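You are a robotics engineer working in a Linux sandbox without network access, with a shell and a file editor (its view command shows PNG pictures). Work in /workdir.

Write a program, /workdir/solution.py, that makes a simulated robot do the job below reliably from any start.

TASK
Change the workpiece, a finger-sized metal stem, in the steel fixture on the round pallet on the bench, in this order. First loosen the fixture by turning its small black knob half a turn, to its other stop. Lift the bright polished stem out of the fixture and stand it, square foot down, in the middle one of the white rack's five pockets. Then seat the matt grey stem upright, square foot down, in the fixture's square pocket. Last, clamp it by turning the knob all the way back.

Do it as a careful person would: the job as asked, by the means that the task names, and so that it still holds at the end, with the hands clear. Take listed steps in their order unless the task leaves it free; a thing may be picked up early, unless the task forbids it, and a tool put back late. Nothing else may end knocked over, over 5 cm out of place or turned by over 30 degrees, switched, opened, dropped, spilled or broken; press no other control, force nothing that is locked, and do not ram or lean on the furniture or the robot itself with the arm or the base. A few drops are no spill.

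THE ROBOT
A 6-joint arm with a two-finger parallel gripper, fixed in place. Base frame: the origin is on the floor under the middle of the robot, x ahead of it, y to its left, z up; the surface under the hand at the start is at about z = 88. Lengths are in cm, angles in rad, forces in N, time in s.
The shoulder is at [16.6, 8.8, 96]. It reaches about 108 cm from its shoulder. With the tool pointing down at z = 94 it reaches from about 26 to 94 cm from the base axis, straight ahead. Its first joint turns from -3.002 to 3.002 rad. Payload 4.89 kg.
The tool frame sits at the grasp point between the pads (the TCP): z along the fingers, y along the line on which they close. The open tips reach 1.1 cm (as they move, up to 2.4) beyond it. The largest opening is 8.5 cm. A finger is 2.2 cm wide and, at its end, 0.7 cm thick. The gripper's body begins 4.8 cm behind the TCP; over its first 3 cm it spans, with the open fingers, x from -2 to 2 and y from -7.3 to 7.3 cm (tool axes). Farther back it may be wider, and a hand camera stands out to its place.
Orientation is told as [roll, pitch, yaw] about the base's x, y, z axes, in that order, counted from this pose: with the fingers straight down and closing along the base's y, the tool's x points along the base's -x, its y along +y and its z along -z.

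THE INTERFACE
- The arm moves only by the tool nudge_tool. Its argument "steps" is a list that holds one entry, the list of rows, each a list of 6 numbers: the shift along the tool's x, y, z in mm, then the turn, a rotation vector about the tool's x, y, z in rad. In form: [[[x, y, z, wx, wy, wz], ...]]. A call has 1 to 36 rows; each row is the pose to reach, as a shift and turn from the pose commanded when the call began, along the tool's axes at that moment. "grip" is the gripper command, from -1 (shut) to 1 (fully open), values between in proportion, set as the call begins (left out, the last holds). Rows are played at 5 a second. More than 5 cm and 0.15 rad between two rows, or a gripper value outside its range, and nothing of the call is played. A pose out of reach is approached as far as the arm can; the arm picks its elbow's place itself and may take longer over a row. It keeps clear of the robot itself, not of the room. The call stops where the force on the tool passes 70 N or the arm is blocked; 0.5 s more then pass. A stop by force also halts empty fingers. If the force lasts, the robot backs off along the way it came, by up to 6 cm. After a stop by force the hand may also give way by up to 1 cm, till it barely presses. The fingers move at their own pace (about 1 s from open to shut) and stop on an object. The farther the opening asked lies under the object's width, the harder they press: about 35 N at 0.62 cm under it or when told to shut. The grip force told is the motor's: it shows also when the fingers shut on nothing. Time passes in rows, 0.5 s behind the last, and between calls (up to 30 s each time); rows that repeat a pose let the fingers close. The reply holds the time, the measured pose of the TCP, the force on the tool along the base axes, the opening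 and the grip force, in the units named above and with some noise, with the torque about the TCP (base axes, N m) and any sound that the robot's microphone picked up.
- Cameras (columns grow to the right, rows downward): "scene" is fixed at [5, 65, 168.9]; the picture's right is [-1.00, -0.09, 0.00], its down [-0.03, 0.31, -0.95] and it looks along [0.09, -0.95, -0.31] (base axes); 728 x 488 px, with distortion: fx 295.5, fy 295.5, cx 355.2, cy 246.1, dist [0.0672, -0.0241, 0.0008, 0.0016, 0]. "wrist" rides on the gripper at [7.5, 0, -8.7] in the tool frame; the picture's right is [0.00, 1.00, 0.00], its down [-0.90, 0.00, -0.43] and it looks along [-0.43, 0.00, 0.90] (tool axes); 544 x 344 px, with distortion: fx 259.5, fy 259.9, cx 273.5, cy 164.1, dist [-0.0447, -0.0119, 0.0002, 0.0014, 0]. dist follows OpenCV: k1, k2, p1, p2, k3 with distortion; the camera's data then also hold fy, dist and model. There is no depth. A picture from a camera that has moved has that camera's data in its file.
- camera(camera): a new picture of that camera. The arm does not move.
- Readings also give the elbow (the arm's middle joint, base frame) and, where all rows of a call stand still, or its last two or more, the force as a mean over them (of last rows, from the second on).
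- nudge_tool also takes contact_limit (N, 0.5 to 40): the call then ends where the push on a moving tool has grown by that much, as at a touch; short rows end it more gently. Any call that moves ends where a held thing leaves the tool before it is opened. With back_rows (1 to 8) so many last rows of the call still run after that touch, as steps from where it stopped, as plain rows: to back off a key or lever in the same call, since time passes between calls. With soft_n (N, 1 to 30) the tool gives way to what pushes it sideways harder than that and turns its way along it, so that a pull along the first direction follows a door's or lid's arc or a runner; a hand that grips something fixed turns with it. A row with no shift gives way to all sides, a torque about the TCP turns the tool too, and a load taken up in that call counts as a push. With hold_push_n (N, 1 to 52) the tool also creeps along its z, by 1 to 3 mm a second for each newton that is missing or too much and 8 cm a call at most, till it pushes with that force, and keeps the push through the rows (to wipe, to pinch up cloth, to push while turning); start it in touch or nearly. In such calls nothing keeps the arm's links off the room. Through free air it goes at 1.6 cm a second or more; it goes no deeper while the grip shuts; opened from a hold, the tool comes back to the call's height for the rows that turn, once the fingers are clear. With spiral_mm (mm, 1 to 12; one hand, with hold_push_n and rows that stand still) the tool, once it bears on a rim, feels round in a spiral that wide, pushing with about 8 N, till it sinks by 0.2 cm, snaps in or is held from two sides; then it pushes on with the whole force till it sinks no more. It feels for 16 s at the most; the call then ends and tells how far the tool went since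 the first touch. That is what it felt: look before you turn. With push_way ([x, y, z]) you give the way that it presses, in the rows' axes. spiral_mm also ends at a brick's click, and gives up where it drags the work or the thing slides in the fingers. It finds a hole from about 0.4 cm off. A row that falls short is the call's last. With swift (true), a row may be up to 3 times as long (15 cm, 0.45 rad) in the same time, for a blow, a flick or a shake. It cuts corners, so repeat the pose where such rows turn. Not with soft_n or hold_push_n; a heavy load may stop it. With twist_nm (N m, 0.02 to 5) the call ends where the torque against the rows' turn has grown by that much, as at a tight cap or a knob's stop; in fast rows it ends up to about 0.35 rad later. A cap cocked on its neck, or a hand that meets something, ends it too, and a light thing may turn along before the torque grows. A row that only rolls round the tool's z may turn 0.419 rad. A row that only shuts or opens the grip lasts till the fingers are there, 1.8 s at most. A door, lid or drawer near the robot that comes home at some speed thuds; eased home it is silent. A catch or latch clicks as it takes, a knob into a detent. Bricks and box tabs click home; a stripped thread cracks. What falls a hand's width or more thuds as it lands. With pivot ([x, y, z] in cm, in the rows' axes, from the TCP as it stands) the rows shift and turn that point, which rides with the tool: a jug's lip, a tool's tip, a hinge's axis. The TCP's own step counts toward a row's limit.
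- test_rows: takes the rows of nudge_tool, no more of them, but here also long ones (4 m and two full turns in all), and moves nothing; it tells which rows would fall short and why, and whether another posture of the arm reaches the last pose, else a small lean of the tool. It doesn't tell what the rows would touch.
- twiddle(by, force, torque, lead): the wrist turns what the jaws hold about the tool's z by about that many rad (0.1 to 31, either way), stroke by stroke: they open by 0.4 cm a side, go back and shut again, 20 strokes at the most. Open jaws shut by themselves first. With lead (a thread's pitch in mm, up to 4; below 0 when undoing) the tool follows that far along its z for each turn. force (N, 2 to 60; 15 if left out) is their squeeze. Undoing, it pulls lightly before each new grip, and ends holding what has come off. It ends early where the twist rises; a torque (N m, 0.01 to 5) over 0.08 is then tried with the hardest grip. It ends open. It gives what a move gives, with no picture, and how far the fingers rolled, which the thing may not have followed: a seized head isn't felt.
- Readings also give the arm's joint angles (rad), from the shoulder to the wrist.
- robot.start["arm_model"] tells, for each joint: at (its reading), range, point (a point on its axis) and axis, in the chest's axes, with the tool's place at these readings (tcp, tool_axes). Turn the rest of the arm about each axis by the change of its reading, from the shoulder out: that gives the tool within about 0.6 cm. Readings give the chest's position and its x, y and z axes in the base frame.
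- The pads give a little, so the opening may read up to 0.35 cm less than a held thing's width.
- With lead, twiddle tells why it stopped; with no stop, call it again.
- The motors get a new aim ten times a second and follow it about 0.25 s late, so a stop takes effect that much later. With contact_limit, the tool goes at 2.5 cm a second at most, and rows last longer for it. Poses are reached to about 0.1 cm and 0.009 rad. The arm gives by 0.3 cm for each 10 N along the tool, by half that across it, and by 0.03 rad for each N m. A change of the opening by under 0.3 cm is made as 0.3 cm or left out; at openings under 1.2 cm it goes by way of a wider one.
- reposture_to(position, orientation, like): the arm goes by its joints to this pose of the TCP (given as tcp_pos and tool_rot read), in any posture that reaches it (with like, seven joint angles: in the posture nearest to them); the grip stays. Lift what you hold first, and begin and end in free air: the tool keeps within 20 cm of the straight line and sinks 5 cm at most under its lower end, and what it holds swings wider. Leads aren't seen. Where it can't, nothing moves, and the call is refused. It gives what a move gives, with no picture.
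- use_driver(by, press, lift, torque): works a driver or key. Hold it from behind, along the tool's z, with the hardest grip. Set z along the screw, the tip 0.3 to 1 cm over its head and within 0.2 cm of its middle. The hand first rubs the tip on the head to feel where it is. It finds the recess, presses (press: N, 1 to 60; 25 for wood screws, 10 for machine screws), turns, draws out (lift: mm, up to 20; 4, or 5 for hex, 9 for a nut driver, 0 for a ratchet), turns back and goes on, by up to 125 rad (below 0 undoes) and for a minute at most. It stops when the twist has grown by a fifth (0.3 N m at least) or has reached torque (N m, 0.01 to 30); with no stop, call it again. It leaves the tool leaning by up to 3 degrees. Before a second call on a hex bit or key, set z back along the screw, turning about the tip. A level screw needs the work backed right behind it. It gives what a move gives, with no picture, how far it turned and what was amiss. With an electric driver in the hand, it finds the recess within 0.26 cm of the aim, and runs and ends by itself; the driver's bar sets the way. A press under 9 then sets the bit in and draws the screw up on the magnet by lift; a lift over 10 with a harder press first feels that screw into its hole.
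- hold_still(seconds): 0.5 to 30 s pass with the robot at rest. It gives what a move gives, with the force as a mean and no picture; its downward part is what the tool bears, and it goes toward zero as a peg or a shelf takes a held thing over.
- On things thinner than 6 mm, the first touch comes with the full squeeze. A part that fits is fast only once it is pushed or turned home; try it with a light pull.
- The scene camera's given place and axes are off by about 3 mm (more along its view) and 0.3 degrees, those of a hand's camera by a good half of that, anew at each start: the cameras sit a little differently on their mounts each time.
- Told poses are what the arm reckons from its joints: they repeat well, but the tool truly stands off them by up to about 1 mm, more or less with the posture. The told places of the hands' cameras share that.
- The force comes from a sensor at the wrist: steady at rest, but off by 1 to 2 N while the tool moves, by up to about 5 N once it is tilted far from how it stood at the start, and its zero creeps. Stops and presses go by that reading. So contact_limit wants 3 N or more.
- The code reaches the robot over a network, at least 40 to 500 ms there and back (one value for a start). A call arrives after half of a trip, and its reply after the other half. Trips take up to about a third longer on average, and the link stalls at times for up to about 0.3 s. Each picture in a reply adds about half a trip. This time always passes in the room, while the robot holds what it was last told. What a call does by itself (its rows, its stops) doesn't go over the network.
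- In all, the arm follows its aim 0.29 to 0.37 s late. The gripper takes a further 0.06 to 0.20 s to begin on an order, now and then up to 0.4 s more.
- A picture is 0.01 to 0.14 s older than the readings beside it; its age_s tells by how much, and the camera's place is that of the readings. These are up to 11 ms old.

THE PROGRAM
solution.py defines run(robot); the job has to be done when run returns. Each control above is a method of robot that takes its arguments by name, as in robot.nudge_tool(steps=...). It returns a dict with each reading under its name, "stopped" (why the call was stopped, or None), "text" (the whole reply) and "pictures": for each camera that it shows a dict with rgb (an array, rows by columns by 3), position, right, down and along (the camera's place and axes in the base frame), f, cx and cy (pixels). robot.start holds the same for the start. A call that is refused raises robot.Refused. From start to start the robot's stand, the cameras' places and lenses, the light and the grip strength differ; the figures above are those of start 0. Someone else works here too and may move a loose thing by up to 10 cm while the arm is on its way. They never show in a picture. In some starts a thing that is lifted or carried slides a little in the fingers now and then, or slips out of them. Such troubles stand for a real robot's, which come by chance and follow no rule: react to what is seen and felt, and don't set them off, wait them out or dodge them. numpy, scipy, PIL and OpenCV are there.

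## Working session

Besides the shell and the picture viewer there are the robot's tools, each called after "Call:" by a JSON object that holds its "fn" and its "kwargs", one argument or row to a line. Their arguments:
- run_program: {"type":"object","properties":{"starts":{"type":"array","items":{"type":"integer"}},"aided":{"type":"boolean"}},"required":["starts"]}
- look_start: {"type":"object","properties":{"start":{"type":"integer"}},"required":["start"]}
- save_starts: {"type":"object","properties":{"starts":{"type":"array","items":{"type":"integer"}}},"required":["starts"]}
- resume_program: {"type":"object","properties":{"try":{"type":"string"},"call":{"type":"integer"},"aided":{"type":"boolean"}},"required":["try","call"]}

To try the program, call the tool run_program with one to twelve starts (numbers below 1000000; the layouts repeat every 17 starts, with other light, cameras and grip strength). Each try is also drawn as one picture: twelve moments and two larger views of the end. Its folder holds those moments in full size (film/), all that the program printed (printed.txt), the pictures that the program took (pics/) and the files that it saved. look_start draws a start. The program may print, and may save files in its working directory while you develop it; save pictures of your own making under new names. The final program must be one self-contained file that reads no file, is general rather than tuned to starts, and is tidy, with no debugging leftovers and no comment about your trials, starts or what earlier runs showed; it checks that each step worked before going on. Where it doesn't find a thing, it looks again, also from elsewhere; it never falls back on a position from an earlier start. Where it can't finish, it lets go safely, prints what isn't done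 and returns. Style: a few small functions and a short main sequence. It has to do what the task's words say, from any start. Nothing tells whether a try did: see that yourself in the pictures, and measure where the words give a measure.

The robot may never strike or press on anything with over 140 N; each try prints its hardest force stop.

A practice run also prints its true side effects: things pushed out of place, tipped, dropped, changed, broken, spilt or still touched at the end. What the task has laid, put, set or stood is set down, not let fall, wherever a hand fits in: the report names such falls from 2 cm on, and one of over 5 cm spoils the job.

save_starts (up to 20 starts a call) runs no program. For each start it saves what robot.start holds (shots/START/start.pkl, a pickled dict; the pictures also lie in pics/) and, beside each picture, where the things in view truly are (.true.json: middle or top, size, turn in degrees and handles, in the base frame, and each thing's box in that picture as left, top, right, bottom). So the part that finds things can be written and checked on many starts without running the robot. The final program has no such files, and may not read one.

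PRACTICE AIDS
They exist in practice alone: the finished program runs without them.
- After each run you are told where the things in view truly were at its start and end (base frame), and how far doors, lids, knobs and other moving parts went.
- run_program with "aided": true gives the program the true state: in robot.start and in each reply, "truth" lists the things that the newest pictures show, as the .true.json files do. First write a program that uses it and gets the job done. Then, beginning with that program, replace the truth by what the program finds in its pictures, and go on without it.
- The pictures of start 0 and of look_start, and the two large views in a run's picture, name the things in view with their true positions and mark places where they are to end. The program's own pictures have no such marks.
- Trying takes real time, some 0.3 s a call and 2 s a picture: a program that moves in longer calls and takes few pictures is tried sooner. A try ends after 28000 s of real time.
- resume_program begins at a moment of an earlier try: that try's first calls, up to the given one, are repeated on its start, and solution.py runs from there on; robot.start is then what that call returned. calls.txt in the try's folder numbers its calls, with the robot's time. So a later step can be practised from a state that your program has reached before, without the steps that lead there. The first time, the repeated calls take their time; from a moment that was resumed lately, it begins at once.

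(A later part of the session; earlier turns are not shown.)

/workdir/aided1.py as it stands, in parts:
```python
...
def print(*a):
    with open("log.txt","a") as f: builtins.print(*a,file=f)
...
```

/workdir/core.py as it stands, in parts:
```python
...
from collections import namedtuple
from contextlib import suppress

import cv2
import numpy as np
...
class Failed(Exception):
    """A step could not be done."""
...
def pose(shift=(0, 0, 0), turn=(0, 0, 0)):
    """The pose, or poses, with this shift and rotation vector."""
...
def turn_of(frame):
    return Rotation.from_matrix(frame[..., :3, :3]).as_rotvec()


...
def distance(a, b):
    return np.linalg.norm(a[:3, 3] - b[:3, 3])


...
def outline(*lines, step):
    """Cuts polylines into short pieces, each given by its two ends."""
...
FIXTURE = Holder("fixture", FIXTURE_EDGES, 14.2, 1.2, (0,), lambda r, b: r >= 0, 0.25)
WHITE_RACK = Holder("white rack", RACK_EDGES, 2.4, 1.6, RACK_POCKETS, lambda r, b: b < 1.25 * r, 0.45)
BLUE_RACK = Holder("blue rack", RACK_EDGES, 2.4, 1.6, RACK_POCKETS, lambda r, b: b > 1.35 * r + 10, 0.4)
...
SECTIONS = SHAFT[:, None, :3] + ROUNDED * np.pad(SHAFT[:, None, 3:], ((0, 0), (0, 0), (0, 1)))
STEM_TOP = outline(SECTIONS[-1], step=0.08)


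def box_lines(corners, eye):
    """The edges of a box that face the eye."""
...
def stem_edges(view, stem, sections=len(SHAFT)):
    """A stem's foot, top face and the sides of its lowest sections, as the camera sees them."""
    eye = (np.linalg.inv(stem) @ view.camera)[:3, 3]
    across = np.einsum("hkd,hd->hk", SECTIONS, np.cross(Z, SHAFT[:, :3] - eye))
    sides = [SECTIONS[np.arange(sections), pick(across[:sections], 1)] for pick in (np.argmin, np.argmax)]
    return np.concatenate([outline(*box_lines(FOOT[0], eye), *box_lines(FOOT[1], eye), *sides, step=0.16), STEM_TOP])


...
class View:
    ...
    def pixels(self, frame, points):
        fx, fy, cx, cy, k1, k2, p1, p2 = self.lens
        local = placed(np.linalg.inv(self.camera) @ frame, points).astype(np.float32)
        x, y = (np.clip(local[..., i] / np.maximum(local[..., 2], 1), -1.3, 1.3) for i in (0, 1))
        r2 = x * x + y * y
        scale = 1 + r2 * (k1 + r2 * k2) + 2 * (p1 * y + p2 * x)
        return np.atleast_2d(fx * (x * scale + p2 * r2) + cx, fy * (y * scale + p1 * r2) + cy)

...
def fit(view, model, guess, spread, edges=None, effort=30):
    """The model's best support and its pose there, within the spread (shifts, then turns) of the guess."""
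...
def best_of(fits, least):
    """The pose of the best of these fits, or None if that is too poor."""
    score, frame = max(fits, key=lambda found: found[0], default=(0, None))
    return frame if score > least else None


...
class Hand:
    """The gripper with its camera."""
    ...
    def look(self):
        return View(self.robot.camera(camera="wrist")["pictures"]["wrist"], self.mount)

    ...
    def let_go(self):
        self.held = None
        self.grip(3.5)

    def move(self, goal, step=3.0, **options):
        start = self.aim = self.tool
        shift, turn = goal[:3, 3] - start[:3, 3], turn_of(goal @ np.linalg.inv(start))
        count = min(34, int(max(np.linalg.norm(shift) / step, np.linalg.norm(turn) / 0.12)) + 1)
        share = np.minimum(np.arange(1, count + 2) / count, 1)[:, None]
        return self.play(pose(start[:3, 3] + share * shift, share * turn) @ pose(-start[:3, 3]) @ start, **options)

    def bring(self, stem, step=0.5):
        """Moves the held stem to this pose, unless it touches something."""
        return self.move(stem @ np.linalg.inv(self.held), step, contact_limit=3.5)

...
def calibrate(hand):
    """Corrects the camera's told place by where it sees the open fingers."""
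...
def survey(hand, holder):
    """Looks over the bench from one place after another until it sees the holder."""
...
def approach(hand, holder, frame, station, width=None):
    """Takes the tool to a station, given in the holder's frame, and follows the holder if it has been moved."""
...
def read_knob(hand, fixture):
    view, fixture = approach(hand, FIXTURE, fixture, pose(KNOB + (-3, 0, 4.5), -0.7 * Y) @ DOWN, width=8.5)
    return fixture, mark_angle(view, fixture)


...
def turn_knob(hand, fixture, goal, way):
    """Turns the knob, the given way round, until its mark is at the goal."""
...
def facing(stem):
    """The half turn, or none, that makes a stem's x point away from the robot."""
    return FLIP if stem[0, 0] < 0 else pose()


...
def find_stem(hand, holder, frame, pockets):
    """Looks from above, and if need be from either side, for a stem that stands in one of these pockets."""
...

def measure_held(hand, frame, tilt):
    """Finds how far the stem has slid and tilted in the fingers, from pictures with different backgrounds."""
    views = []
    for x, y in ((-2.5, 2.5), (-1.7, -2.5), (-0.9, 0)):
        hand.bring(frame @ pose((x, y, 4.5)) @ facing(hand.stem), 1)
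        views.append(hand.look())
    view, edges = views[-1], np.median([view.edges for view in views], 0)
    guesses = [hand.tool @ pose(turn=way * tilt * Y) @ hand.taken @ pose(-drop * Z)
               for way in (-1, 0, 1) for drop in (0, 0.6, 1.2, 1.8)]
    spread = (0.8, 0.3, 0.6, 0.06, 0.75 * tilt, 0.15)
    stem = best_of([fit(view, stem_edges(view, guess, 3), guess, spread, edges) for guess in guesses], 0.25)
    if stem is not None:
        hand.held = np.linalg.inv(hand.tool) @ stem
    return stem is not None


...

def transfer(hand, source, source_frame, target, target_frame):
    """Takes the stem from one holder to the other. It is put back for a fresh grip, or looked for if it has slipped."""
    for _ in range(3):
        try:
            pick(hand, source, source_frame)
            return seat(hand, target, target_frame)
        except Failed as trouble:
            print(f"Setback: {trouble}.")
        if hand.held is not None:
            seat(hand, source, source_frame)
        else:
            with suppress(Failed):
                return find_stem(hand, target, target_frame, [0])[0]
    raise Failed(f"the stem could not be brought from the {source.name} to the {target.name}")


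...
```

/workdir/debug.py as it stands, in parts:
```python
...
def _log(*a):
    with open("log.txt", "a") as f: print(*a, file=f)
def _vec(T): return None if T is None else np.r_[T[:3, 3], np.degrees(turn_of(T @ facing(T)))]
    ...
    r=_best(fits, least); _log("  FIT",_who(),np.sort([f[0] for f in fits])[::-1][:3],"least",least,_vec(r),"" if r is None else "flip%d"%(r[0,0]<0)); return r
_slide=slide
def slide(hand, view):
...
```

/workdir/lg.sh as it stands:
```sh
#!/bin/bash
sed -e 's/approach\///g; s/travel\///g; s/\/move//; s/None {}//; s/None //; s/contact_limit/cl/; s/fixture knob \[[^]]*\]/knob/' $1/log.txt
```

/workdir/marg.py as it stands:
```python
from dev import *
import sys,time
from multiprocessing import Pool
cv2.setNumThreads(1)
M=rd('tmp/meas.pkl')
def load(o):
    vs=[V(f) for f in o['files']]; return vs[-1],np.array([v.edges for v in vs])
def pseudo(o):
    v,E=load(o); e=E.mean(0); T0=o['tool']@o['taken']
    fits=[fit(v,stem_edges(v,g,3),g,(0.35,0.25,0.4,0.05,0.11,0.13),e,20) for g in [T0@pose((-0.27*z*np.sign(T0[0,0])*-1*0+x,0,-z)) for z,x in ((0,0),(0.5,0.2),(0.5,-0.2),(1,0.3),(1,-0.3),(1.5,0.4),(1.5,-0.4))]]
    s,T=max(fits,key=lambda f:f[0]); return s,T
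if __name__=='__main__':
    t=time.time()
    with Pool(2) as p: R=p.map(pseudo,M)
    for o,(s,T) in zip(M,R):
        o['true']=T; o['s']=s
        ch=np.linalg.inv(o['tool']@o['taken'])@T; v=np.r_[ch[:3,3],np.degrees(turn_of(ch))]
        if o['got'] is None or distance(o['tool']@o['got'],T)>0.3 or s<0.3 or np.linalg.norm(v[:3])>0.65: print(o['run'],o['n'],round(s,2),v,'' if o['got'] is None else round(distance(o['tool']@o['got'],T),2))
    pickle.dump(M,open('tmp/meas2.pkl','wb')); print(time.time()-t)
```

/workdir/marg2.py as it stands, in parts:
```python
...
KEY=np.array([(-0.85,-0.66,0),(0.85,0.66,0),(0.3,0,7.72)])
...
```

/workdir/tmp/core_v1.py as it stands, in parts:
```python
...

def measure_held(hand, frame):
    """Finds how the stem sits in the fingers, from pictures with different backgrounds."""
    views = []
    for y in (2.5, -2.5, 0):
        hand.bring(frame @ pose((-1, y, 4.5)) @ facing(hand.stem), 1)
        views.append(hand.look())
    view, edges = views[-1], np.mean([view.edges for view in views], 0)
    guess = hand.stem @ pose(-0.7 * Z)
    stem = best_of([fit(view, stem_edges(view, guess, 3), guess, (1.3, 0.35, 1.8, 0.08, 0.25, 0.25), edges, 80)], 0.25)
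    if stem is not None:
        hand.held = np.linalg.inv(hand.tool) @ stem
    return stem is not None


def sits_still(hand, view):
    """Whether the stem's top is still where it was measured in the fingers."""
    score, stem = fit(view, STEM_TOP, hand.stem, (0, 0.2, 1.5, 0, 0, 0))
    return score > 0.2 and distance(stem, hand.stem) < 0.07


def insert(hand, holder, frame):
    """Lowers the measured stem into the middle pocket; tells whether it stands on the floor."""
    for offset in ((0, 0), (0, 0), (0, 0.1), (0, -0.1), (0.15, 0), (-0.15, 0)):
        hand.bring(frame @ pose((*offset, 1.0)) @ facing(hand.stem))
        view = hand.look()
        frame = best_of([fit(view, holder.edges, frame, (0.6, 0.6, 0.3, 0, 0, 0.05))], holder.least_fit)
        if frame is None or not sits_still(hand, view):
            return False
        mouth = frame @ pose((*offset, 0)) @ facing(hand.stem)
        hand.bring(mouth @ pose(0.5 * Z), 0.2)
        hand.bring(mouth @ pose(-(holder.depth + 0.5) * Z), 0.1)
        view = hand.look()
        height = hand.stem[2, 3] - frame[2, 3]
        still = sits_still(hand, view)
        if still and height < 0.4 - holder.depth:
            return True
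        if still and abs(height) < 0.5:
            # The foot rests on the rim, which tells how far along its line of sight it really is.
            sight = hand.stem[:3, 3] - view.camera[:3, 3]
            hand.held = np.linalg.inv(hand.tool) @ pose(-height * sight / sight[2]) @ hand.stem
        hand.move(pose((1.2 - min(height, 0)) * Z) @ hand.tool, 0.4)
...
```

View /workdir/tmp/a.png

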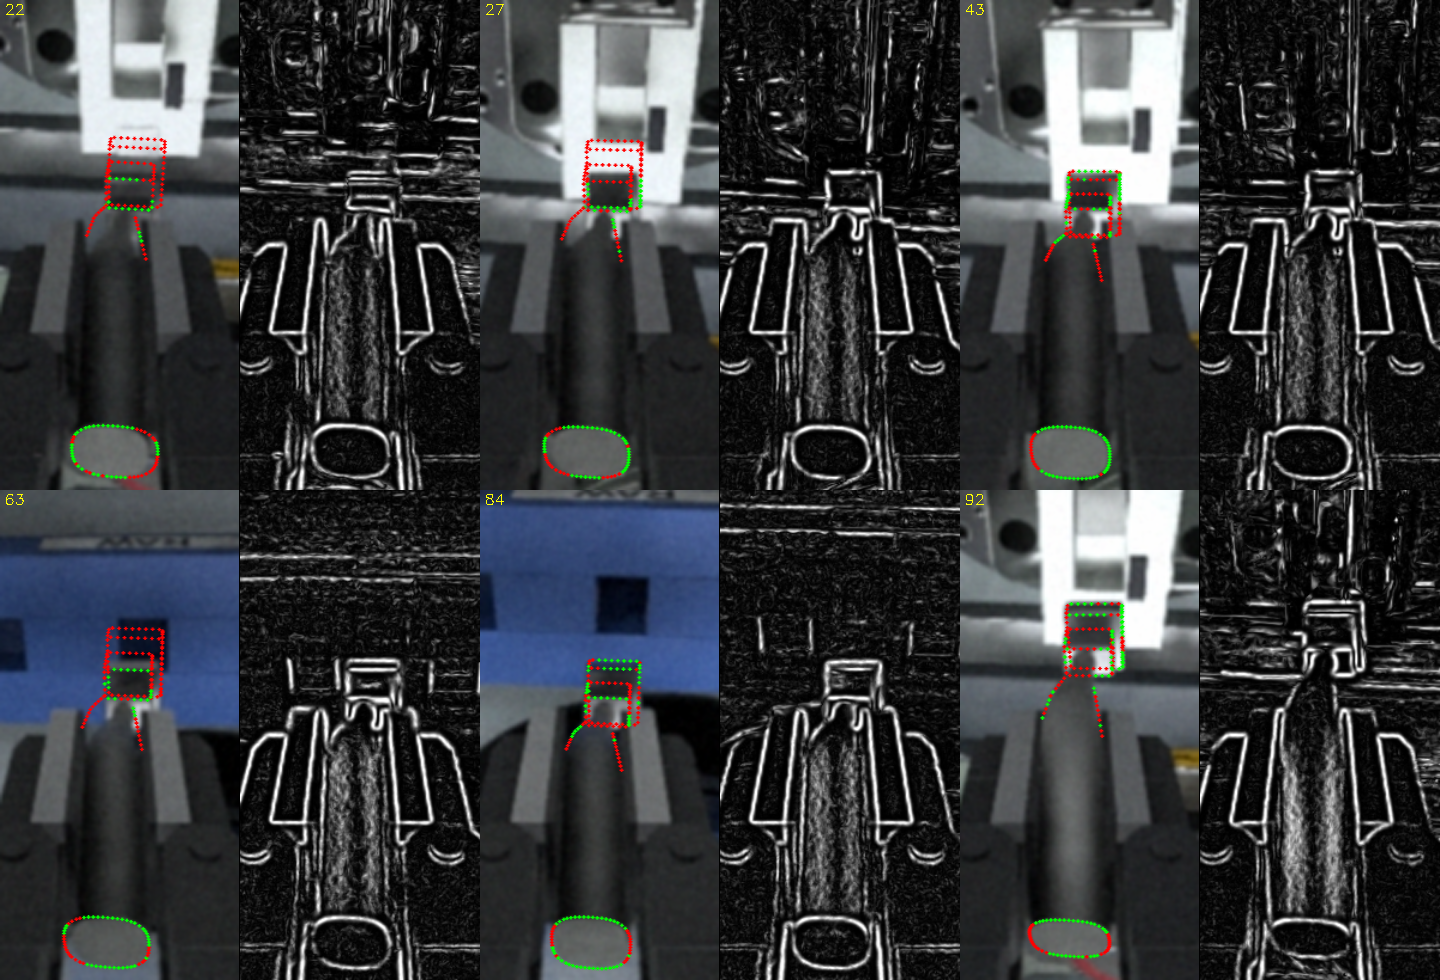

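```bash
cd /workdir && python - <<'EOF'
s=open('core.py').read()
a=s.index('def measure_held'); b=s.index('def transfer')
s=s[:a]+'''def measure_held(hand, frame):
    """Finds how far the stem has slid and tilted in the fingers, from pictures with different backgrounds."""
    views, fits = [], []
    for x, y in ((-2.5, 2.5), (-1.7, -2.5), (-0.9, 0)):
        hand.bring(frame @ pose((x, y, 4.5)) @ facing(hand.stem), 1)
        views.append(hand.look())
    view, edges = views[-1], np.median([view.edges for view in views], 0)
    for tilt, drop in product((-0.26, -0.13, 0, 0.13, 0.26), (0, 0.6, 1.2, 1.8)):
        guess = hand.tool @ pose(turn=tilt * Y) @ hand.taken @ pose(-drop * Z)
        score, stem = fit(view, stem_edges(view, guess, 3), guess, (0.9, 0.3, 0.6, 0.06, 0.11, 0.15), edges)
        fits.append((score - 0.5 * tilt ** 2, stem))  # a large tilt needs better evidence
    stem = best_of(fits, 0.25)
    if stem is not None:
        hand.held = np.linalg.inv(hand.tool) @ stem
    return stem is not None


def has_slid(hand, view):
    """Whether the stem's top has moved since it was measured in the fingers."""
    score, stem = fit(view, STEM_TOP, hand.stem, (0, 0.2, 1.5, 0, 0, 0))
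    return score < 0.2 or distance(stem, hand.stem) > 0.25


def insert(hand, holder, frame):
    """Lowers the measured stem into the middle pocket; tells whether it stands on the floor."""
    error = np.zeros(3)  # from where the foot was seen to where it is felt
    for offset in ((0, 0), (0.05, 0), (0.05, -0.08), (0.05, 0.08), (0.15, 0), (-0.1, 0)):
        hand.bring(frame @ pose((*offset, 1.0)) @ facing(hand.stem))
        view = hand.look()
        frame = best_of([fit(view, holder.edges, frame, (0.6, 0.6, 0.3, 0, 0, 0.05))], holder.least_fit)
        if frame is None or has_slid(hand, view):
            return False
        mouth = pose(-error) @ frame @ pose((*offset, 0)) @ facing(hand.stem)
        hand.bring(mouth @ pose(0.5 * Z), 0.2)
        if distance(hand.stem, mouth @ pose(0.5 * Z)) > 0.3:
            return False
        hand.bring(mouth @ pose(-(holder.depth + 0.5) * Z), 0.1)
        view = hand.look()
        height, slid = hand.stem[2, 3] - mouth[2, 3], has_slid(hand, view)
        if not slid and abs(height + holder.depth) < 0.35:
            return True
        if abs(height) < 0.5:
            # The foot rests on the rim, which tells how far along its line of sight it really is.
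            sight = hand.stem[:3, 3] - view.camera[:3, 3]
            error -= height * sight / sight[2]
        hand.move(pose((1.2 - min(height, 0)) * Z) @ hand.tool, 0.4)
        if slid or height > 0.5:
            break
    return False


def seat(hand, holder, frame):
    """Stands the held stem in the holder's middle pocket and lets go."""
    for _ in range(4):
        _, frame = approach(hand, holder, frame, pose(6 * Z) @ facing(hand.stem) @ np.linalg.inv(hand.held))
        if measure_held(hand, frame) and insert(hand, holder, frame):
            hand.let_go()
            return find_stem(hand, holder, frame, [0])[0]
    raise Failed(f"the stem does not go into the {holder.name}")


'''+s[b:]
s=s.replace("from contextlib import suppress\n","from contextlib import suppress\nfrom itertools import product\n")
open('core.py','w').write(s)
d=open('debug.py').read()
a=d.index('_slide=slide'); b=d.index('_mark=')
d=d[:a]+'''_slide=has_slid
def has_slid(hand, view):
    r=_slide(hand, view); sc,T=fit(view, STEM_TOP, hand.stem, (0, 0.2, 1.5, 0, 0, 0))
    _log("  STILL",not r,round(distance(T,hand.stem),2),round(float(sc),2),"foot",_vec(hand.stem)); return r
'''+d[b:]
open('debug.py','w').write(d)
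EOF
cat > hit2.py <<'EOF'
from marg2 import *
OLD={(o['run'],o['n']):o for o in M}
ALL=[o for o in rd('tmp/meas.pkl') if (o['run'],o['n']) in OLD or o['run']>'022']
def one2(o):
    v,E=load(o); e=np.median(E,0); F=[]
    for tilt,drop in product((-0.26,-0.13,0,0.13,0.26),(0,0.6,1.2,1.8)):
        g=o['tool']@pose(turn=tilt*Y)@o['taken']@pose(-drop*Z)
        s,T=fit(v,stem_edges(v,g,3),g,(0.9,0.3,0.6,0.06,0.11,0.15),e); F.append((s-0.5*tilt**2,T))
    def err(T,U):
        d=np.linalg.norm(np.array(v.pixels(T,KEY))-np.array(v.pixels(U,KEY)),axis=0)[0]; return max(d[:2].mean()/3,d[2]/5)
    s,T=max(F,key=lambda x:x[0]); k=(o['run'],o['n'])
    ref=OLD[k]['true'] if k in OLD else o['tool']@o['got']
    ch=np.linalg.inv(o['tool'])@T@np.linalg.inv(o['taken'])
    return err(T,ref),sum(err(t,T)<1 for _,t in F),s,max([x for x,t in F if err(t,T)>1],default=0),distance(T,ref),*ch[[0,2],3],np.degrees(turn_of(ch))[1]
if __name__=='__main__':
    t0=time.time()
    with Pool(2) as p: R=np.array(p.map(one2,ALL))
    print('n',len(R),'differ',(R[:,0]>1).sum(),'hits',np.bincount(R[:,1].astype(int)),'min score %.2f'%R[:,2].min(),'%ds'%(time.time()-t0))
    for i in np.nonzero((R[:,0]>1)|(R[:,4]>0.3)|(R[:,3]>0.94*R[:,2]))[0]: print('    ',ALL[i]['run'],ALL[i]['n'],R[i])
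EOF
OMP_NUM_THREADS=1 python hit2.py
```

```text
n 177 differ 9 hits [ 0  4  1 14 43 71 30  9  5] min score 0.31 365s
     013_start14 14 [ 5.78  1.    0.43  0.43  1.17 -1.11  0.17 21.42]
     013_start15 14 [ 0.02  5.    0.43  0.42  0.01 -0.02 -0.01  0.36]
     014_start20 14 [ 5.17  1.    0.45  0.43  1.42 -0.7   0.17 21.43]
     014_start25 23 [ 0.02  7.    0.37  0.35  0.    0.03  0.81 -0.62]
     014_start26 14 [ 0.01  3.    0.42  0.42  0.    0.1  -0.11 -0.19]
     014_start28 19 [ 0.03  3.    0.46  0.46  0.01  0.29 -0.16 -5.36]
     014_start29 13 [ 0.01  4.    0.42  0.42  0.01  0.05 -0.04  0.09]
     016_start105 14 [ 0.03  5.    0.43  0.41  0.   -0.04  0.02  0.88]
     016_start107 14 [ 0.01  5.    0.4   0.4   0.01  0.44 -0.21 -5.98]
     016_start107 19 [  5.54   4.     0.31   0.31   1.68  -0.59   0.57 -11.12]
     016_start109 16 [ 3.62  1.    0.43  0.41  0.91 -1.07  0.23 21.42]
     022_start12312 22 [  4.43   3.     0.31   0.25   1.49  -0.8    0.42 -12.35]
     022_start12312 27 [  4.12   3.     0.34   0.3    1.37  -0.84   0.42 -12.38]
     022_start12312 50 [  4.39   4.     0.31   0.26   1.41  -0.79   0.36 -12.41]
     022_start12312 63 [  4.24   3.     0.34   0.28   1.42  -0.82   0.4  -11.99]
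     022_start12312 79 [  4.42   5.     0.36   0.25   1.45  -0.84   0.41 -11.97]
```

```bash
cd /workdir && python - <<'EOF'
s=open('core.py').read()
s=s.replace('''    for tilt, drop in product((-0.26, -0.13, 0, 0.13, 0.26), (0, 0.6, 1.2, 1.8)):
''','''    for (tilt, doubt), drop in product(TILTS.items(), (0, 0.6, 1.2, 1.8)):
''')
s=s.replace("        fits.append((score - 0.5 * tilt ** 2, stem))  # a large tilt needs better evidence\n","        fits.append((score - doubt, stem))\n")
s=s.replace('''STEM_TOP = outline(SECTIONS[-1], step=0.08)
''','''STEM_TOP = outline(SECTIONS[-1], step=0.08)
# Tilts of a stem in the fingers, and the extra support each needs: most where its top is edge-on and fits any line.
TILTS = {-0.26: 0.035, -0.13: 0.01, 0: 0, 0.13: 0.01, 0.26: 0.07}
''')
open('core.py','w').write(s)
EOF
python -c "import core" && cat core.py debug.py > solution.py; awk 'length($0)>120' core.py; bash lg.sh runs/022_start12312 | sed 's/ M \[[^]]*\]//; s/transfer\///' | sed -n '/LOOK 18/,/LOOK 20/p' | cut -c1-170
```

```text
LOOK 18 c 80 pick/find_stem/approach
  FIT pick/find_stem/search [0.74 0.74 0.54] least 0.4 [68.52  0.03 90.35  0.    0.    0.08] flip0
  FIT pick/find_stem/standing_stem [0.42 0.21] least 0.26 [68.44  0.03 88.83  0.    0.   -3.09] flip0
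c 81 t 185.4 pick 4 {'cl': 4} -> [68.36, -0.1, 97.63] [-0.072, -0.267, -0.036] err [ 0.02 -0.01  0.01] F [-0.5, -0.4, 0.1] w 3.52 0.1 
c 82 t 187.8 pick 8 {'cl': 4} -> [68.38, -0.11, 94.66] [-0.066, -0.255, -0.038] err [ 0.04 -0.02  0.04] F [-1.0, -0.3, 0.0] w 3.52 0.0 
c 83 t 189.8 pick/grip 3 0 {} -> [68.38, -0.09, 94.57] [-0.066, -0.255, -0.038] err [ 0.04 -0.   -0.05] F [-0.7, -0.2, 0.0] w 1.23 34.5 
c 84 t 192.3 pick 9 {'cl': 10} -> [68.37, -0.09, 97.6] [-0.066, -0.255, -0.038] err [-0.01  0.    0.03] F [-0.6, 0.3, -1.1] w 1.23 35.0 
c 85 t 194.9 seat/rise 9  -> [68.25, -0.13, 113.02] [-0.066, -0.255, -0.038] err [-0.12 -0.04  0.02] F [-1.2, -0.7, -0.6] w 1.23 34.9 
c 86 t 197.3 seat 8  -> [89.0, 1.55, 113.91] [-0.065, -0.253, 0.01] err [ 0.02 -0.   -0.03] F [-0.5, 0.2, -1.3] w 1.23 35.2 
LOOK 19 c 87 seat/approach
  FIT seat/search [0.37 0.37 0.22] least 0.25 [ 89.08   1.66 102.22   0.     0.    -0.14] flip0
c 88 t 202.4 seat/measure_held/bring 5 {'cl': 3.5} -> [86.51, 3.99, 112.52] [-0.064, -0.255, 0.019] err [-0.02 -0.06  0.07] F [0.2, -0.3, -0.2] w 1.23 35.0 
LOOK 20 c 89 seat/measure_held
```

Call:
{"fn": "run_program", "kwargs": {
  "starts": [12312,25,107,3403,301,302,303,304]
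}}

```text
start 12312: the program ran to its end; ended at 321 s after 140 calls; force stops 0; side effects: none; picture: runs/023_start12312/film.png
truly, at the start (base frame, cm): fixture knob middle [80.7, 1.6, 102.6], turned to -0.0 degrees (shut 0.0, open 180.0); bright stem middle [89.2, 1.7, 104.9], turned 90.0 degrees; finished rack third pocket top [58.5, 0.0, 88.8], turned -90.0 degrees; matt stem middle [68.4, -0.1, 92.6], turned -90.0 degrees; fixture pocket top [89.0, 1.6, 101.0], turned 90.0 degrees
truly, at the end (base frame, cm): fixture knob middle [80.7, 1.6, 102.6], turned to 0.0 degrees (shut 0.0, open 180.0); bright stem middle [58.6, 0.1, 92.6], turned 90.0 degrees; finished rack third pocket top [58.5, 0.0, 88.8], turned -90.0 degrees; matt stem middle [89.0, 1.5, 104.9], turned -90.0 degrees; fixture pocket top [89.0, 1.6, 101.0], turned 90.0 degrees; finished rack middle [58.5, 0.0, 89.2], turned -90.0 degrees; fixture jaw middle [87.2, 1.6, 101.7], slid to 0.01 (shut 0.0, open 0.5); raw rack middle [68.5, 0.0, 89.2], turned -90.0 degrees; gauge pin middle [62.0, 18.0, 91.8], turned -90.0 degrees; fixture pallet middle [85.0, 2.0, 96.6], turned 90.0 degrees; gauge pin middle [62.0, 22.0, 91.8], turned -90.0 degrees; gauge pin middle [62.0, 26.0, 91.8], turned -90.0 degrees; digital scale middle [65.3, -23.0, 88.9], turned -90.0 degrees; pin holder middle [62.0, 24.0, 89.4], turned -90.0 degrees; gauge pin middle [62.0, 30.0, 91.8], turned -90.0 degrees; digital scale tare button middle [56.7, -28.5, 89.9], slid to -0.0 (shut 0.0, open 0.2)
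truly, parts that move: fixture knob turns from 0 (shut) to 180 (open) degrees: -0 at the start, -0 to 180 on the way, 0 at the end; digital scale tare button slides from 0 (shut) to 2 (open) mm: -0 at the start, -0 to -0 on the way, -0 at the end; fixture jaw slides from 0 (shut) to 5 (open) mm: 0.1 at the start, 0.1 to 5.2 on the way, 0.1 at the end; right bench drawer slides from 0 (shut) to 360 (open) mm: 0 at the start, 0 to 0 on the way, 0 at the end; start button slides from 0 (shut) to 4 (open) mm: -0 at the start, -0 to -0 on the way, -0 at the end; chuck switch turns from 0 (shut) to 90 (open) degrees: 0 at the start, 0 to 0 on the way, 0 at the end
Done: the workpiece is changed.

start 25: the program ran to its end; ended at 326 s after 142 calls; force stops 0; side effects: none; picture: runs/023_start25/film.png
truly, at the start (base frame, cm): fixture knob middle [80.7, 6.6, 102.6], turned to -0.0 degrees (shut 0.0, open 180.0); bright stem middle [89.2, 6.7, 104.9], turned 90.0 degrees; finished rack third pocket top [58.5, 5.0, 88.8], turned -90.0 degrees; matt stem middle [68.4, 4.9, 92.6], turned -90.0 degrees; fixture pocket top [89.0, 6.6, 101.0], turned 90.0 degrees
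truly, at the end (base frame, cm): fixture knob middle [80.7, 6.6, 102.6], turned to 0.0 degrees (shut 0.0, open 180.0); bright stem middle [58.5, 5.1, 92.6], turned 90.0 degrees; finished rack third pocket top [58.5, 5.0, 88.8], turned -90.0 degrees; matt stem middle [89.0, 6.5, 104.9], turned -90.0 degrees; fixture pocket top [89.0, 6.6, 101.0], turned 90.0 degrees; finished rack middle [58.5, 5.0, 89.2], turned -90.0 degrees; fixture jaw middle [87.2, 6.6, 101.7], slid to 0.01 (shut 0.0, open 0.5); raw rack middle [68.5, 5.0, 89.2], turned -90.0 degrees; fixture pallet middle [85.0, 7.0, 96.6], turned 90.0 degrees; digital scale middle [65.3, -18.0, 88.9], turned -90.0 degrees; gauge pin middle [62.0, 23.0, 91.8], turned -90.0 degrees; digital scale tare button middle [56.7, -23.5, 89.9], slid to -0.0 (shut 0.0, open 0.2); gauge pin middle [62.0, 27.0, 91.8], turned -90.0 degrees; gauge pin middle [62.0, 31.0, 91.8], turned -90.0 degrees
truly, parts that move: fixture knob turns from 0 (shut) to 180 (open) degrees: -0 at the start, -0 to 180 on the way, 0 at the end; digital scale tare button slides from 0 (shut) to 2 (open) mm: -0 at the start, -0 to -0 on the way, -0 at the end; fixture jaw slides from 0 (shut) to 5 (open) mm: 0.1 at the start, 0.1 to 5.2 on the way, 0.1 at the end; start button slides from 0 (shut) to 4 (open) mm: -0 at the start, -0 to -0 on the way, -0 at the end; right bench drawer slides from 0 (shut) to 360 (open) mm: 0 at the start, 0 to 0 on the way, 0 at the end; chuck switch turns from 0 (shut) to 90 (open) degrees: 0 at the start, 0 to 0 on the way, 0 at the end
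Done: the workpiece is changed.

start 107: the program ran to its end; ended at 330 s after 141 calls; force stops 0; side effects: none; picture: runs/023_start107/film.png
truly, at the start (base frame, cm): fixture knob middle [80.7, 6.6, 102.6], turned to -0.0 degrees (shut 0.0, open 180.0); bright stem middle [89.2, 6.7, 104.9], turned 90.0 degrees; finished rack third pocket top [58.5, 5.0, 88.8], turned -90.0 degrees; matt stem middle [68.4, 4.9, 92.6], turned -90.0 degrees; fixture pocket top [89.0, 6.6, 101.0], turned 90.0 degrees
truly, at the end (base frame, cm): fixture knob middle [80.7, 6.6, 102.6], turned to -0.0 degrees (shut 0.0, open 180.0); bright stem middle [58.6, 5.1, 92.6], turned 94.0 degrees; finished rack third pocket top [58.5, 5.0, 88.8], turned -90.0 degrees; matt stem middle [89.0, 6.6, 104.9], turned -90.0 degrees; fixture pocket top [89.0, 6.6, 101.0], turned 90.0 degrees; finished rack middle [58.5, 5.0, 89.2], turned -90.0 degrees; fixture jaw middle [87.2, 6.6, 101.7], slid to 0.01 (shut 0.0, open 0.5); raw rack middle [68.5, 5.0, 89.2], turned -90.0 degrees; fixture pallet middle [85.0, 7.0, 96.6], turned 90.0 degrees; digital scale middle [65.3, -18.0, 88.9], turned -90.0 degrees; gauge pin middle [62.0, 23.0, 91.8], turned -90.0 degrees; digital scale tare button middle [56.7, -23.5, 89.9], slid to -0.0 (shut 0.0, open 0.2); gauge pin middle [62.0, 27.0, 91.8], turned -90.0 degrees; gauge pin middle [62.0, 31.0, 91.8], turned -90.0 degrees
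truly, parts that move: fixture knob turns from 0 (shut) to 180 (open) degrees: -0 at the start, -0 to 180 on the way, -0 at the end; fixture jaw slides from 0 (shut) to 5 (open) mm: 0.1 at the start, 0.1 to 5.2 on the way, 0.1 at the end; digital scale tare button slides from 0 (shut) to 2 (open) mm: -0 at the start, -0 to -0 on the way, -0 at the end; start button slides from 0 (shut) to 4 (open) mm: -0 at the start, -0 to -0 on the way, -0 at the end; chuck switch turns from 0 (shut) to 90 (open) degrees: 0 at the start, 0 to 0 on the way, 0 at the end
Done: the workpiece is changed.

start 3403: the program ran to its end; ended at 341 s after 142 calls; force stops 0; side effects: none; picture: runs/023_start3403/film.png
truly, at the start (base frame, cm): fixture knob middle [80.7, 11.6, 102.6], turned to -0.0 degrees (shut 0.0, open 180.0); bright stem middle [89.2, 11.7, 104.9], turned 90.0 degrees; finished rack third pocket top [58.5, 10.0, 88.8], turned -90.0 degrees; matt stem middle [68.4, 9.9, 92.6], turned -90.0 degrees; fixture pocket top [89.0, 11.6, 101.0], turned 90.0 degrees; digital scale tare button middle [56.7, -18.5, 89.9], slid to -0.0 (shut 0.0, open 0.2); ink pad middle [60.5, -31.0, 88.6], turned -92.0 degrees; job card middle [60.0, -44.5, 88.0], turned -87.0 degrees; start button middle [75.0, -27.4, 94.7], slid to -0.0 (shut 0.0, open 0.4); stop button middle [75.0, -34.5, 94.7], slid to -0.0 (shut 0.0, open 0.4); digital scale middle [65.3, -13.0, 88.9], turned -90.0 degrees
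truly, at the end (base frame, cm): fixture knob middle [80.7, 11.6, 102.6], turned to 0.0 degrees (shut 0.0, open 180.0); bright stem middle [58.6, 10.2, 92.6], turned 93.0 degrees; finished rack third pocket top [58.5, 10.0, 88.8], turned -90.0 degrees; matt stem middle [89.0, 11.5, 104.9], turned -90.0 degrees; fixture pocket top [89.0, 11.6, 101.0], turned 90.0 degrees; finished rack middle [58.5, 10.0, 89.2], turned -90.0 degrees; raw rack middle [68.5, 10.0, 89.2], turned -90.0 degrees; digital scale middle [65.3, -13.0, 88.9], turned -90.0 degrees; digital scale tare button middle [56.7, -18.5, 89.9], slid to -0.0 (shut 0.0, open 0.2); fixture pallet middle [85.0, 12.0, 96.6], turned 90.0 degrees; gauge pin middle [62.0, 28.0, 91.8], turned -90.0 degrees; start button middle [75.0, -27.4, 94.7], slid to -0.0 (shut 0.0, open 0.4)
truly, parts that move: fixture knob turns from 0 (shut) to 180 (open) degrees: -0 at the start, -0 to 180 on the way, 0 at the end; digital scale tare button slides from 0 (shut) to 2 (open) mm: -0 at the start, -0 to -0 on the way, -0 at the end; start button slides from 0 (shut) to 4 (open) mm: -0 at the start, -0 to -0 on the way, -0 at the end; stop button slides from 0 (shut) to 4 (open) mm: -0 at the start, -0 to -0 on the way, -0 at the end; chuck switch turns from 0 (shut) to 90 (open) degrees: 0 at the start, 0 to 0 on the way, 0 at the end; fixture jaw slides from 0 (shut) to 5 (open) mm: 0.1 at the start, 0.1 to 5.2 on the way, 0.1 at the end; right bench drawer slides from 0 (shut) to 360 (open) mm: 0 at the start, 0 to 0 on the way, 0 at the end
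Done: the workpiece is changed.

start 301: the program ran to its end; ended at 328 s after 140 calls; force stops 0; side effects: none; picture: runs/023_start301/film.png
truly, at the start (base frame, cm): fixture knob middle [80.7, 1.6, 102.6], turned to -0.0 degrees (shut 0.0, open 180.0); bright stem middle [89.2, 1.7, 104.9], turned 90.0 degrees; finished rack third pocket top [58.5, 0.0, 88.8], turned -90.0 degrees; matt stem middle [68.4, -0.1, 92.6], turned -90.0 degrees; fixture pocket top [89.0, 1.6, 101.0], turned 90.0 degrees
truly, at the end (base frame, cm): fixture knob middle [80.7, 1.6, 102.6], turned to -0.0 degrees (shut 0.0, open 180.0); bright stem middle [58.6, 0.1, 92.6], turned 91.0 degrees; finished rack third pocket top [58.5, 0.0, 88.8], turned -90.0 degrees; matt stem middle [89.0, 1.4, 104.9], turned -90.0 degrees; fixture pocket top [89.0, 1.6, 101.0], turned 90.0 degrees; finished rack middle [58.5, 0.0, 89.2], turned -90.0 degrees; fixture jaw middle [87.2, 1.6, 101.7], slid to 0.01 (shut 0.0, open 0.5); raw rack middle [68.5, 0.0, 89.2], turned -90.0 degrees; gauge pin middle [62.0, 18.0, 91.8], turned -90.0 degrees; fixture pallet middle [85.0, 2.0, 96.6], turned 90.0 degrees; gauge pin middle [62.0, 22.0, 91.8], turned -90.0 degrees; gauge pin middle [62.0, 26.0, 91.8], turned -90.0 degrees; digital scale middle [65.3, -23.0, 88.9], turned -90.0 degrees; pin holder middle [62.0, 24.0, 89.4], turned -90.0 degrees; gauge pin middle [62.0, 30.0, 91.8], turned -90.0 degrees; digital scale tare button middle [56.7, -28.5, 89.9], slid to -0.0 (shut 0.0, open 0.2)
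truly, parts that move: fixture knob turns from 0 (shut) to 180 (open) degrees: -0 at the start, -0 to 180 on the way, -0 at the end; digital scale tare button slides from 0 (shut) to 2 (open) mm: -0 at the start, -0 to -0 on the way, -0 at the end; fixture jaw slides from 0 (shut) to 5 (open) mm: 0.1 at the start, 0.1 to 5.2 on the way, 0.1 at the end; start button slides from 0 (shut) to 4 (open) mm: -0 at the start, -0 to -0 on the way, -0 at the end; chuck switch turns from 0 (shut) to 90 (open) degrees: 0 at the start, 0 to 0 on the way, 0 at the end; right bench drawer slides from 0 (shut) to 360 (open) mm: 0 at the start, 0 to 0 on the way, 0 at the end
Done: the workpiece is changed.

start 302: the program ran to its end; ended at 332 s after 142 calls; force stops 0; side effects: none; picture: runs/023_start302/film.png
truly, at the start (base frame, cm): fixture knob middle [80.7, 6.6, 102.6], turned to -0.0 degrees (shut 0.0, open 180.0); bright stem middle [89.2, 6.7, 104.9], turned 90.0 degrees; finished rack third pocket top [58.5, 5.0, 88.8], turned -90.0 degrees; matt stem middle [68.4, 4.9, 92.6], turned -90.0 degrees; fixture pocket top [89.0, 6.6, 101.0], turned 90.0 degrees
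truly, at the end (base frame, cm): fixture knob middle [80.7, 6.6, 102.6], turned to 0.0 degrees (shut 0.0, open 180.0); bright stem middle [58.7, 5.1, 92.6], turned 92.0 degrees; finished rack third pocket top [58.5, 5.0, 88.8], turned -90.0 degrees; matt stem middle [89.0, 6.4, 104.9], turned -90.0 degrees; fixture pocket top [89.0, 6.6, 101.0], turned 90.0 degrees; finished rack middle [58.5, 5.0, 89.2], turned -90.0 degrees; raw rack middle [68.5, 5.0, 89.2], turned -90.0 degrees; fixture pallet middle [85.0, 7.0, 96.6], turned 90.0 degrees; digital scale middle [65.3, -18.0, 88.9], turned -90.0 degrees; gauge pin middle [62.0, 23.0, 91.8], turned -90.0 degrees; digital scale tare button middle [56.7, -23.5, 89.9], slid to -0.0 (shut 0.0, open 0.2); gauge pin middle [62.0, 27.0, 91.8], turned -90.0 degrees; gauge pin middle [62.0, 31.0, 91.8], turned -90.0 degrees
truly, parts that move: fixture knob turns from 0 (shut) to 180 (open) degrees: -0 at the start, -0 to 180 on the way, 0 at the end; digital scale tare button slides from 0 (shut) to 2 (open) mm: -0 at the start, -0 to -0 on the way, -0 at the end; fixture jaw slides from 0 (shut) to 5 (open) mm: 0.1 at the start, 0.1 to 5.2 on the way, 0.1 at the end; start button slides from 0 (shut) to 4 (open) mm: -0 at the start, -0 to -0 on the way, -0 at the end; right bench drawer slides from 0 (shut) to 360 (open) mm: 0 at the start, 0 to 0 on the way, 0 at the end; chuck switch turns from 0 (shut) to 90 (open) degrees: 0 at the start, 0 to 0 on the way, 0 at the end
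Done: the workpiece is changed.

start 303: the program ran to its end; ended at 323 s after 140 calls; force stops 0; side effects: none; picture: runs/023_start303/film.png
truly, at the start (base frame, cm): fixture knob middle [80.7, 6.6, 102.6], turned to -0.0 degrees (shut 0.0, open 180.0); bright stem middle [89.2, 6.7, 104.9], turned 90.0 degrees; finished rack third pocket top [58.5, 5.0, 88.8], turned -90.0 degrees; matt stem middle [68.4, 4.9, 92.6], turned -90.0 degrees; fixture pocket top [89.0, 6.6, 101.0], turned 90.0 degrees
truly, at the end (base frame, cm): fixture knob middle [80.7, 6.6, 102.6], turned to 0.0 degrees (shut 0.0, open 180.0); bright stem middle [58.6, 5.1, 92.6], turned 93.0 degrees; finished rack third pocket top [58.5, 5.0, 88.8], turned -90.0 degrees; matt stem middle [89.0, 6.5, 104.9], turned -90.0 degrees; fixture pocket top [89.0, 6.6, 101.0], turned 90.0 degrees; finished rack middle [58.5, 5.0, 89.2], turned -90.0 degrees; fixture jaw middle [87.2, 6.6, 101.7], slid to 0.01 (shut 0.0, open 0.5); raw rack middle [68.5, 5.0, 89.2], turned -90.0 degrees; fixture pallet middle [85.0, 7.0, 96.6], turned 90.0 degrees; gauge pin middle [62.0, 23.0, 91.8], turned -90.0 degrees; digital scale middle [65.3, -18.0, 88.9], turned -90.0 degrees; digital scale tare button middle [56.7, -23.5, 89.9], slid to -0.0 (shut 0.0, open 0.2); gauge pin middle [62.0, 27.0, 91.8], turned -90.0 degrees; gauge pin middle [62.0, 31.0, 91.8], turned -90.0 degrees
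truly, parts that move: fixture knob turns from 0 (shut) to 180 (open) degrees: -0 at the start, -0 to 180 on the way, 0 at the end; fixture jaw slides from 0 (shut) to 5 (open) mm: 0.1 at the start, 0.1 to 5.2 on the way, 0.1 at the end; digital scale tare button slides from 0 (shut) to 2 (open) mm: -0 at the start, -0 to -0 on the way, -0 at the end; start button slides from 0 (shut) to 4 (open) mm: -0 at the start, -0 to -0 on the way, -0 at the end; right bench drawer slides from 0 (shut) to 360 (open) mm: 0 at the start, 0 to 0 on the way, 0 at the end; chuck switch turns from 0 (shut) to 90 (open) degrees: 0 at the start, 0 to 0 on the way, 0 at the end
Done: the workpiece is changed.

start 304: the program ran to its end; ended at 352 s after 142 calls; force stops 0; side effects: none; picture: runs/023_start304/film.png
truly, at the start (base frame, cm): fixture knob middle [80.7, 6.6, 102.6], turned to -0.0 degrees (shut 0.0, open 180.0); bright stem middle [89.2, 6.7, 104.9], turned 90.0 degrees; finished rack third pocket top [58.5, 5.0, 88.8], turned -90.0 degrees; matt stem middle [68.4, 4.9, 92.6], turned -90.0 degrees; fixture pocket top [89.0, 6.6, 101.0], turned 90.0 degrees
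truly, at the end (base frame, cm): fixture knob middle [80.7, 6.6, 102.6], turned to 0.0 degrees (shut 0.0, open 180.0); bright stem middle [58.6, 5.1, 92.6], turned 91.0 degrees; finished rack third pocket top [58.5, 5.0, 88.8], turned -90.0 degrees; matt stem middle [89.0, 6.5, 104.9], turned -90.0 degrees; fixture pocket top [89.0, 6.6, 101.0], turned 90.0 degrees; finished rack middle [58.5, 5.0, 89.2], turned -90.0 degrees; fixture jaw middle [87.2, 6.6, 101.7], slid to 0.01 (shut 0.0, open 0.5); raw rack middle [68.5, 5.0, 89.2], turned -90.0 degrees; fixture pallet middle [85.0, 7.0, 96.6], turned 90.0 degrees; gauge pin middle [62.0, 23.0, 91.8], turned -90.0 degrees; digital scale middle [65.3, -18.0, 88.9], turned -90.0 degrees; digital scale tare button middle [56.7, -23.5, 89.9], slid to -0.0 (shut 0.0, open 0.2); gauge pin middle [62.0, 27.0, 91.8], turned -90.0 degrees; gauge pin middle [62.0, 31.0, 91.8], turned -90.0 degrees
truly, parts that move: fixture knob turns from 0 (shut) to 180 (open) degrees: -0 at the start, -0 to 180 on the way, 0 at the end; fixture jaw slides from 0 (shut) to 5 (open) mm: 0.1 at the start, 0.1 to 5.2 on the way, 0.1 at the end; digital scale tare button slides from 0 (shut) to 2 (open) mm: -0 at the start, -0 to -0 on the way, -0 at the end; start button slides from 0 (shut) to 4 (open) mm: -0 at the start, -0 to -0 on the way, -0 at the end; right bench drawer slides from 0 (shut) to 360 (open) mm: 0 at the start, 0 to 0 on the way, 0 at the end; chuck switch turns from 0 (shut) to 90 (open) degrees: 0 at the start, 0 to 0 on the way, 0 at the end
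Done: the workpiece is changed.
```

```bash
cd /workdir && cat > injectC.py <<'EOF'

# ======== bench test C: stems are gripped off the pose that the program believes ========
_rng=np.random.default_rng(); _gp=grip_pose; _pick=pick; _D=[pose()]
def grip_pose(stem): return _gp(stem) @ np.linalg.inv(_D[0])
def pick(hand, holder, frame):
    _pick(hand, holder, frame)
    hand.taken = hand.held = np.linalg.inv(_D[0]) @ hand.taken; _D[0]=pose()
_mh=measure_held; _st=[]
def measure_held(hand, frame):
    r=_mh(hand, frame); ch=hand.held@np.linalg.inv(hand.taken)
    _st.append("(%.1f %.1f %.0f)"%(ch[0,3],ch[2,3],np.degrees(turn_of(ch)[1])) if r else "none"); return r
_hs=has_slid
def has_slid(hand, view):
    r=_hs(hand, view); _st.append("S" if r else "."); return r
def run(robot):
    hand = Hand(robot); calibrate(hand)
    f, clamped = read_knob(hand, survey(hand, FIXTURE))
    F={FIXTURE.name: turn_knob(hand, f, clamped + np.pi, way=1), WHITE_RACK.name: survey(hand, WHITE_RACK), BLUE_RACK.name: survey(hand, BLUE_RACK)}
    for a,b in [(FIXTURE,WHITE_RACK),(BLUE_RACK,FIXTURE),(FIXTURE,BLUE_RACK),(WHITE_RACK,FIXTURE)]*3:
        d=(_rng.uniform(-0.5,0.5),_rng.uniform(0,1.2),_rng.uniform(-0.22,0.22)); _D[0]=pose((d[0],0,d[1]),d[2]*Y); _st.clear()
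        try: transfer(hand,a,F[a.name],b,F[b.name]); ok="ok"
        except Failed as e: ok="FAILED "+str(e)
        _log("RES",a.name[:3],b.name[:3],"(%.1f %.1f %.0f) ->"%(d[0],d[1],np.degrees(d[2])),"".join(_st),ok)
        if ok!="ok": break
EOF
cat core.py debug.py injectC.py > solution.py
```

```text
(no output)
```

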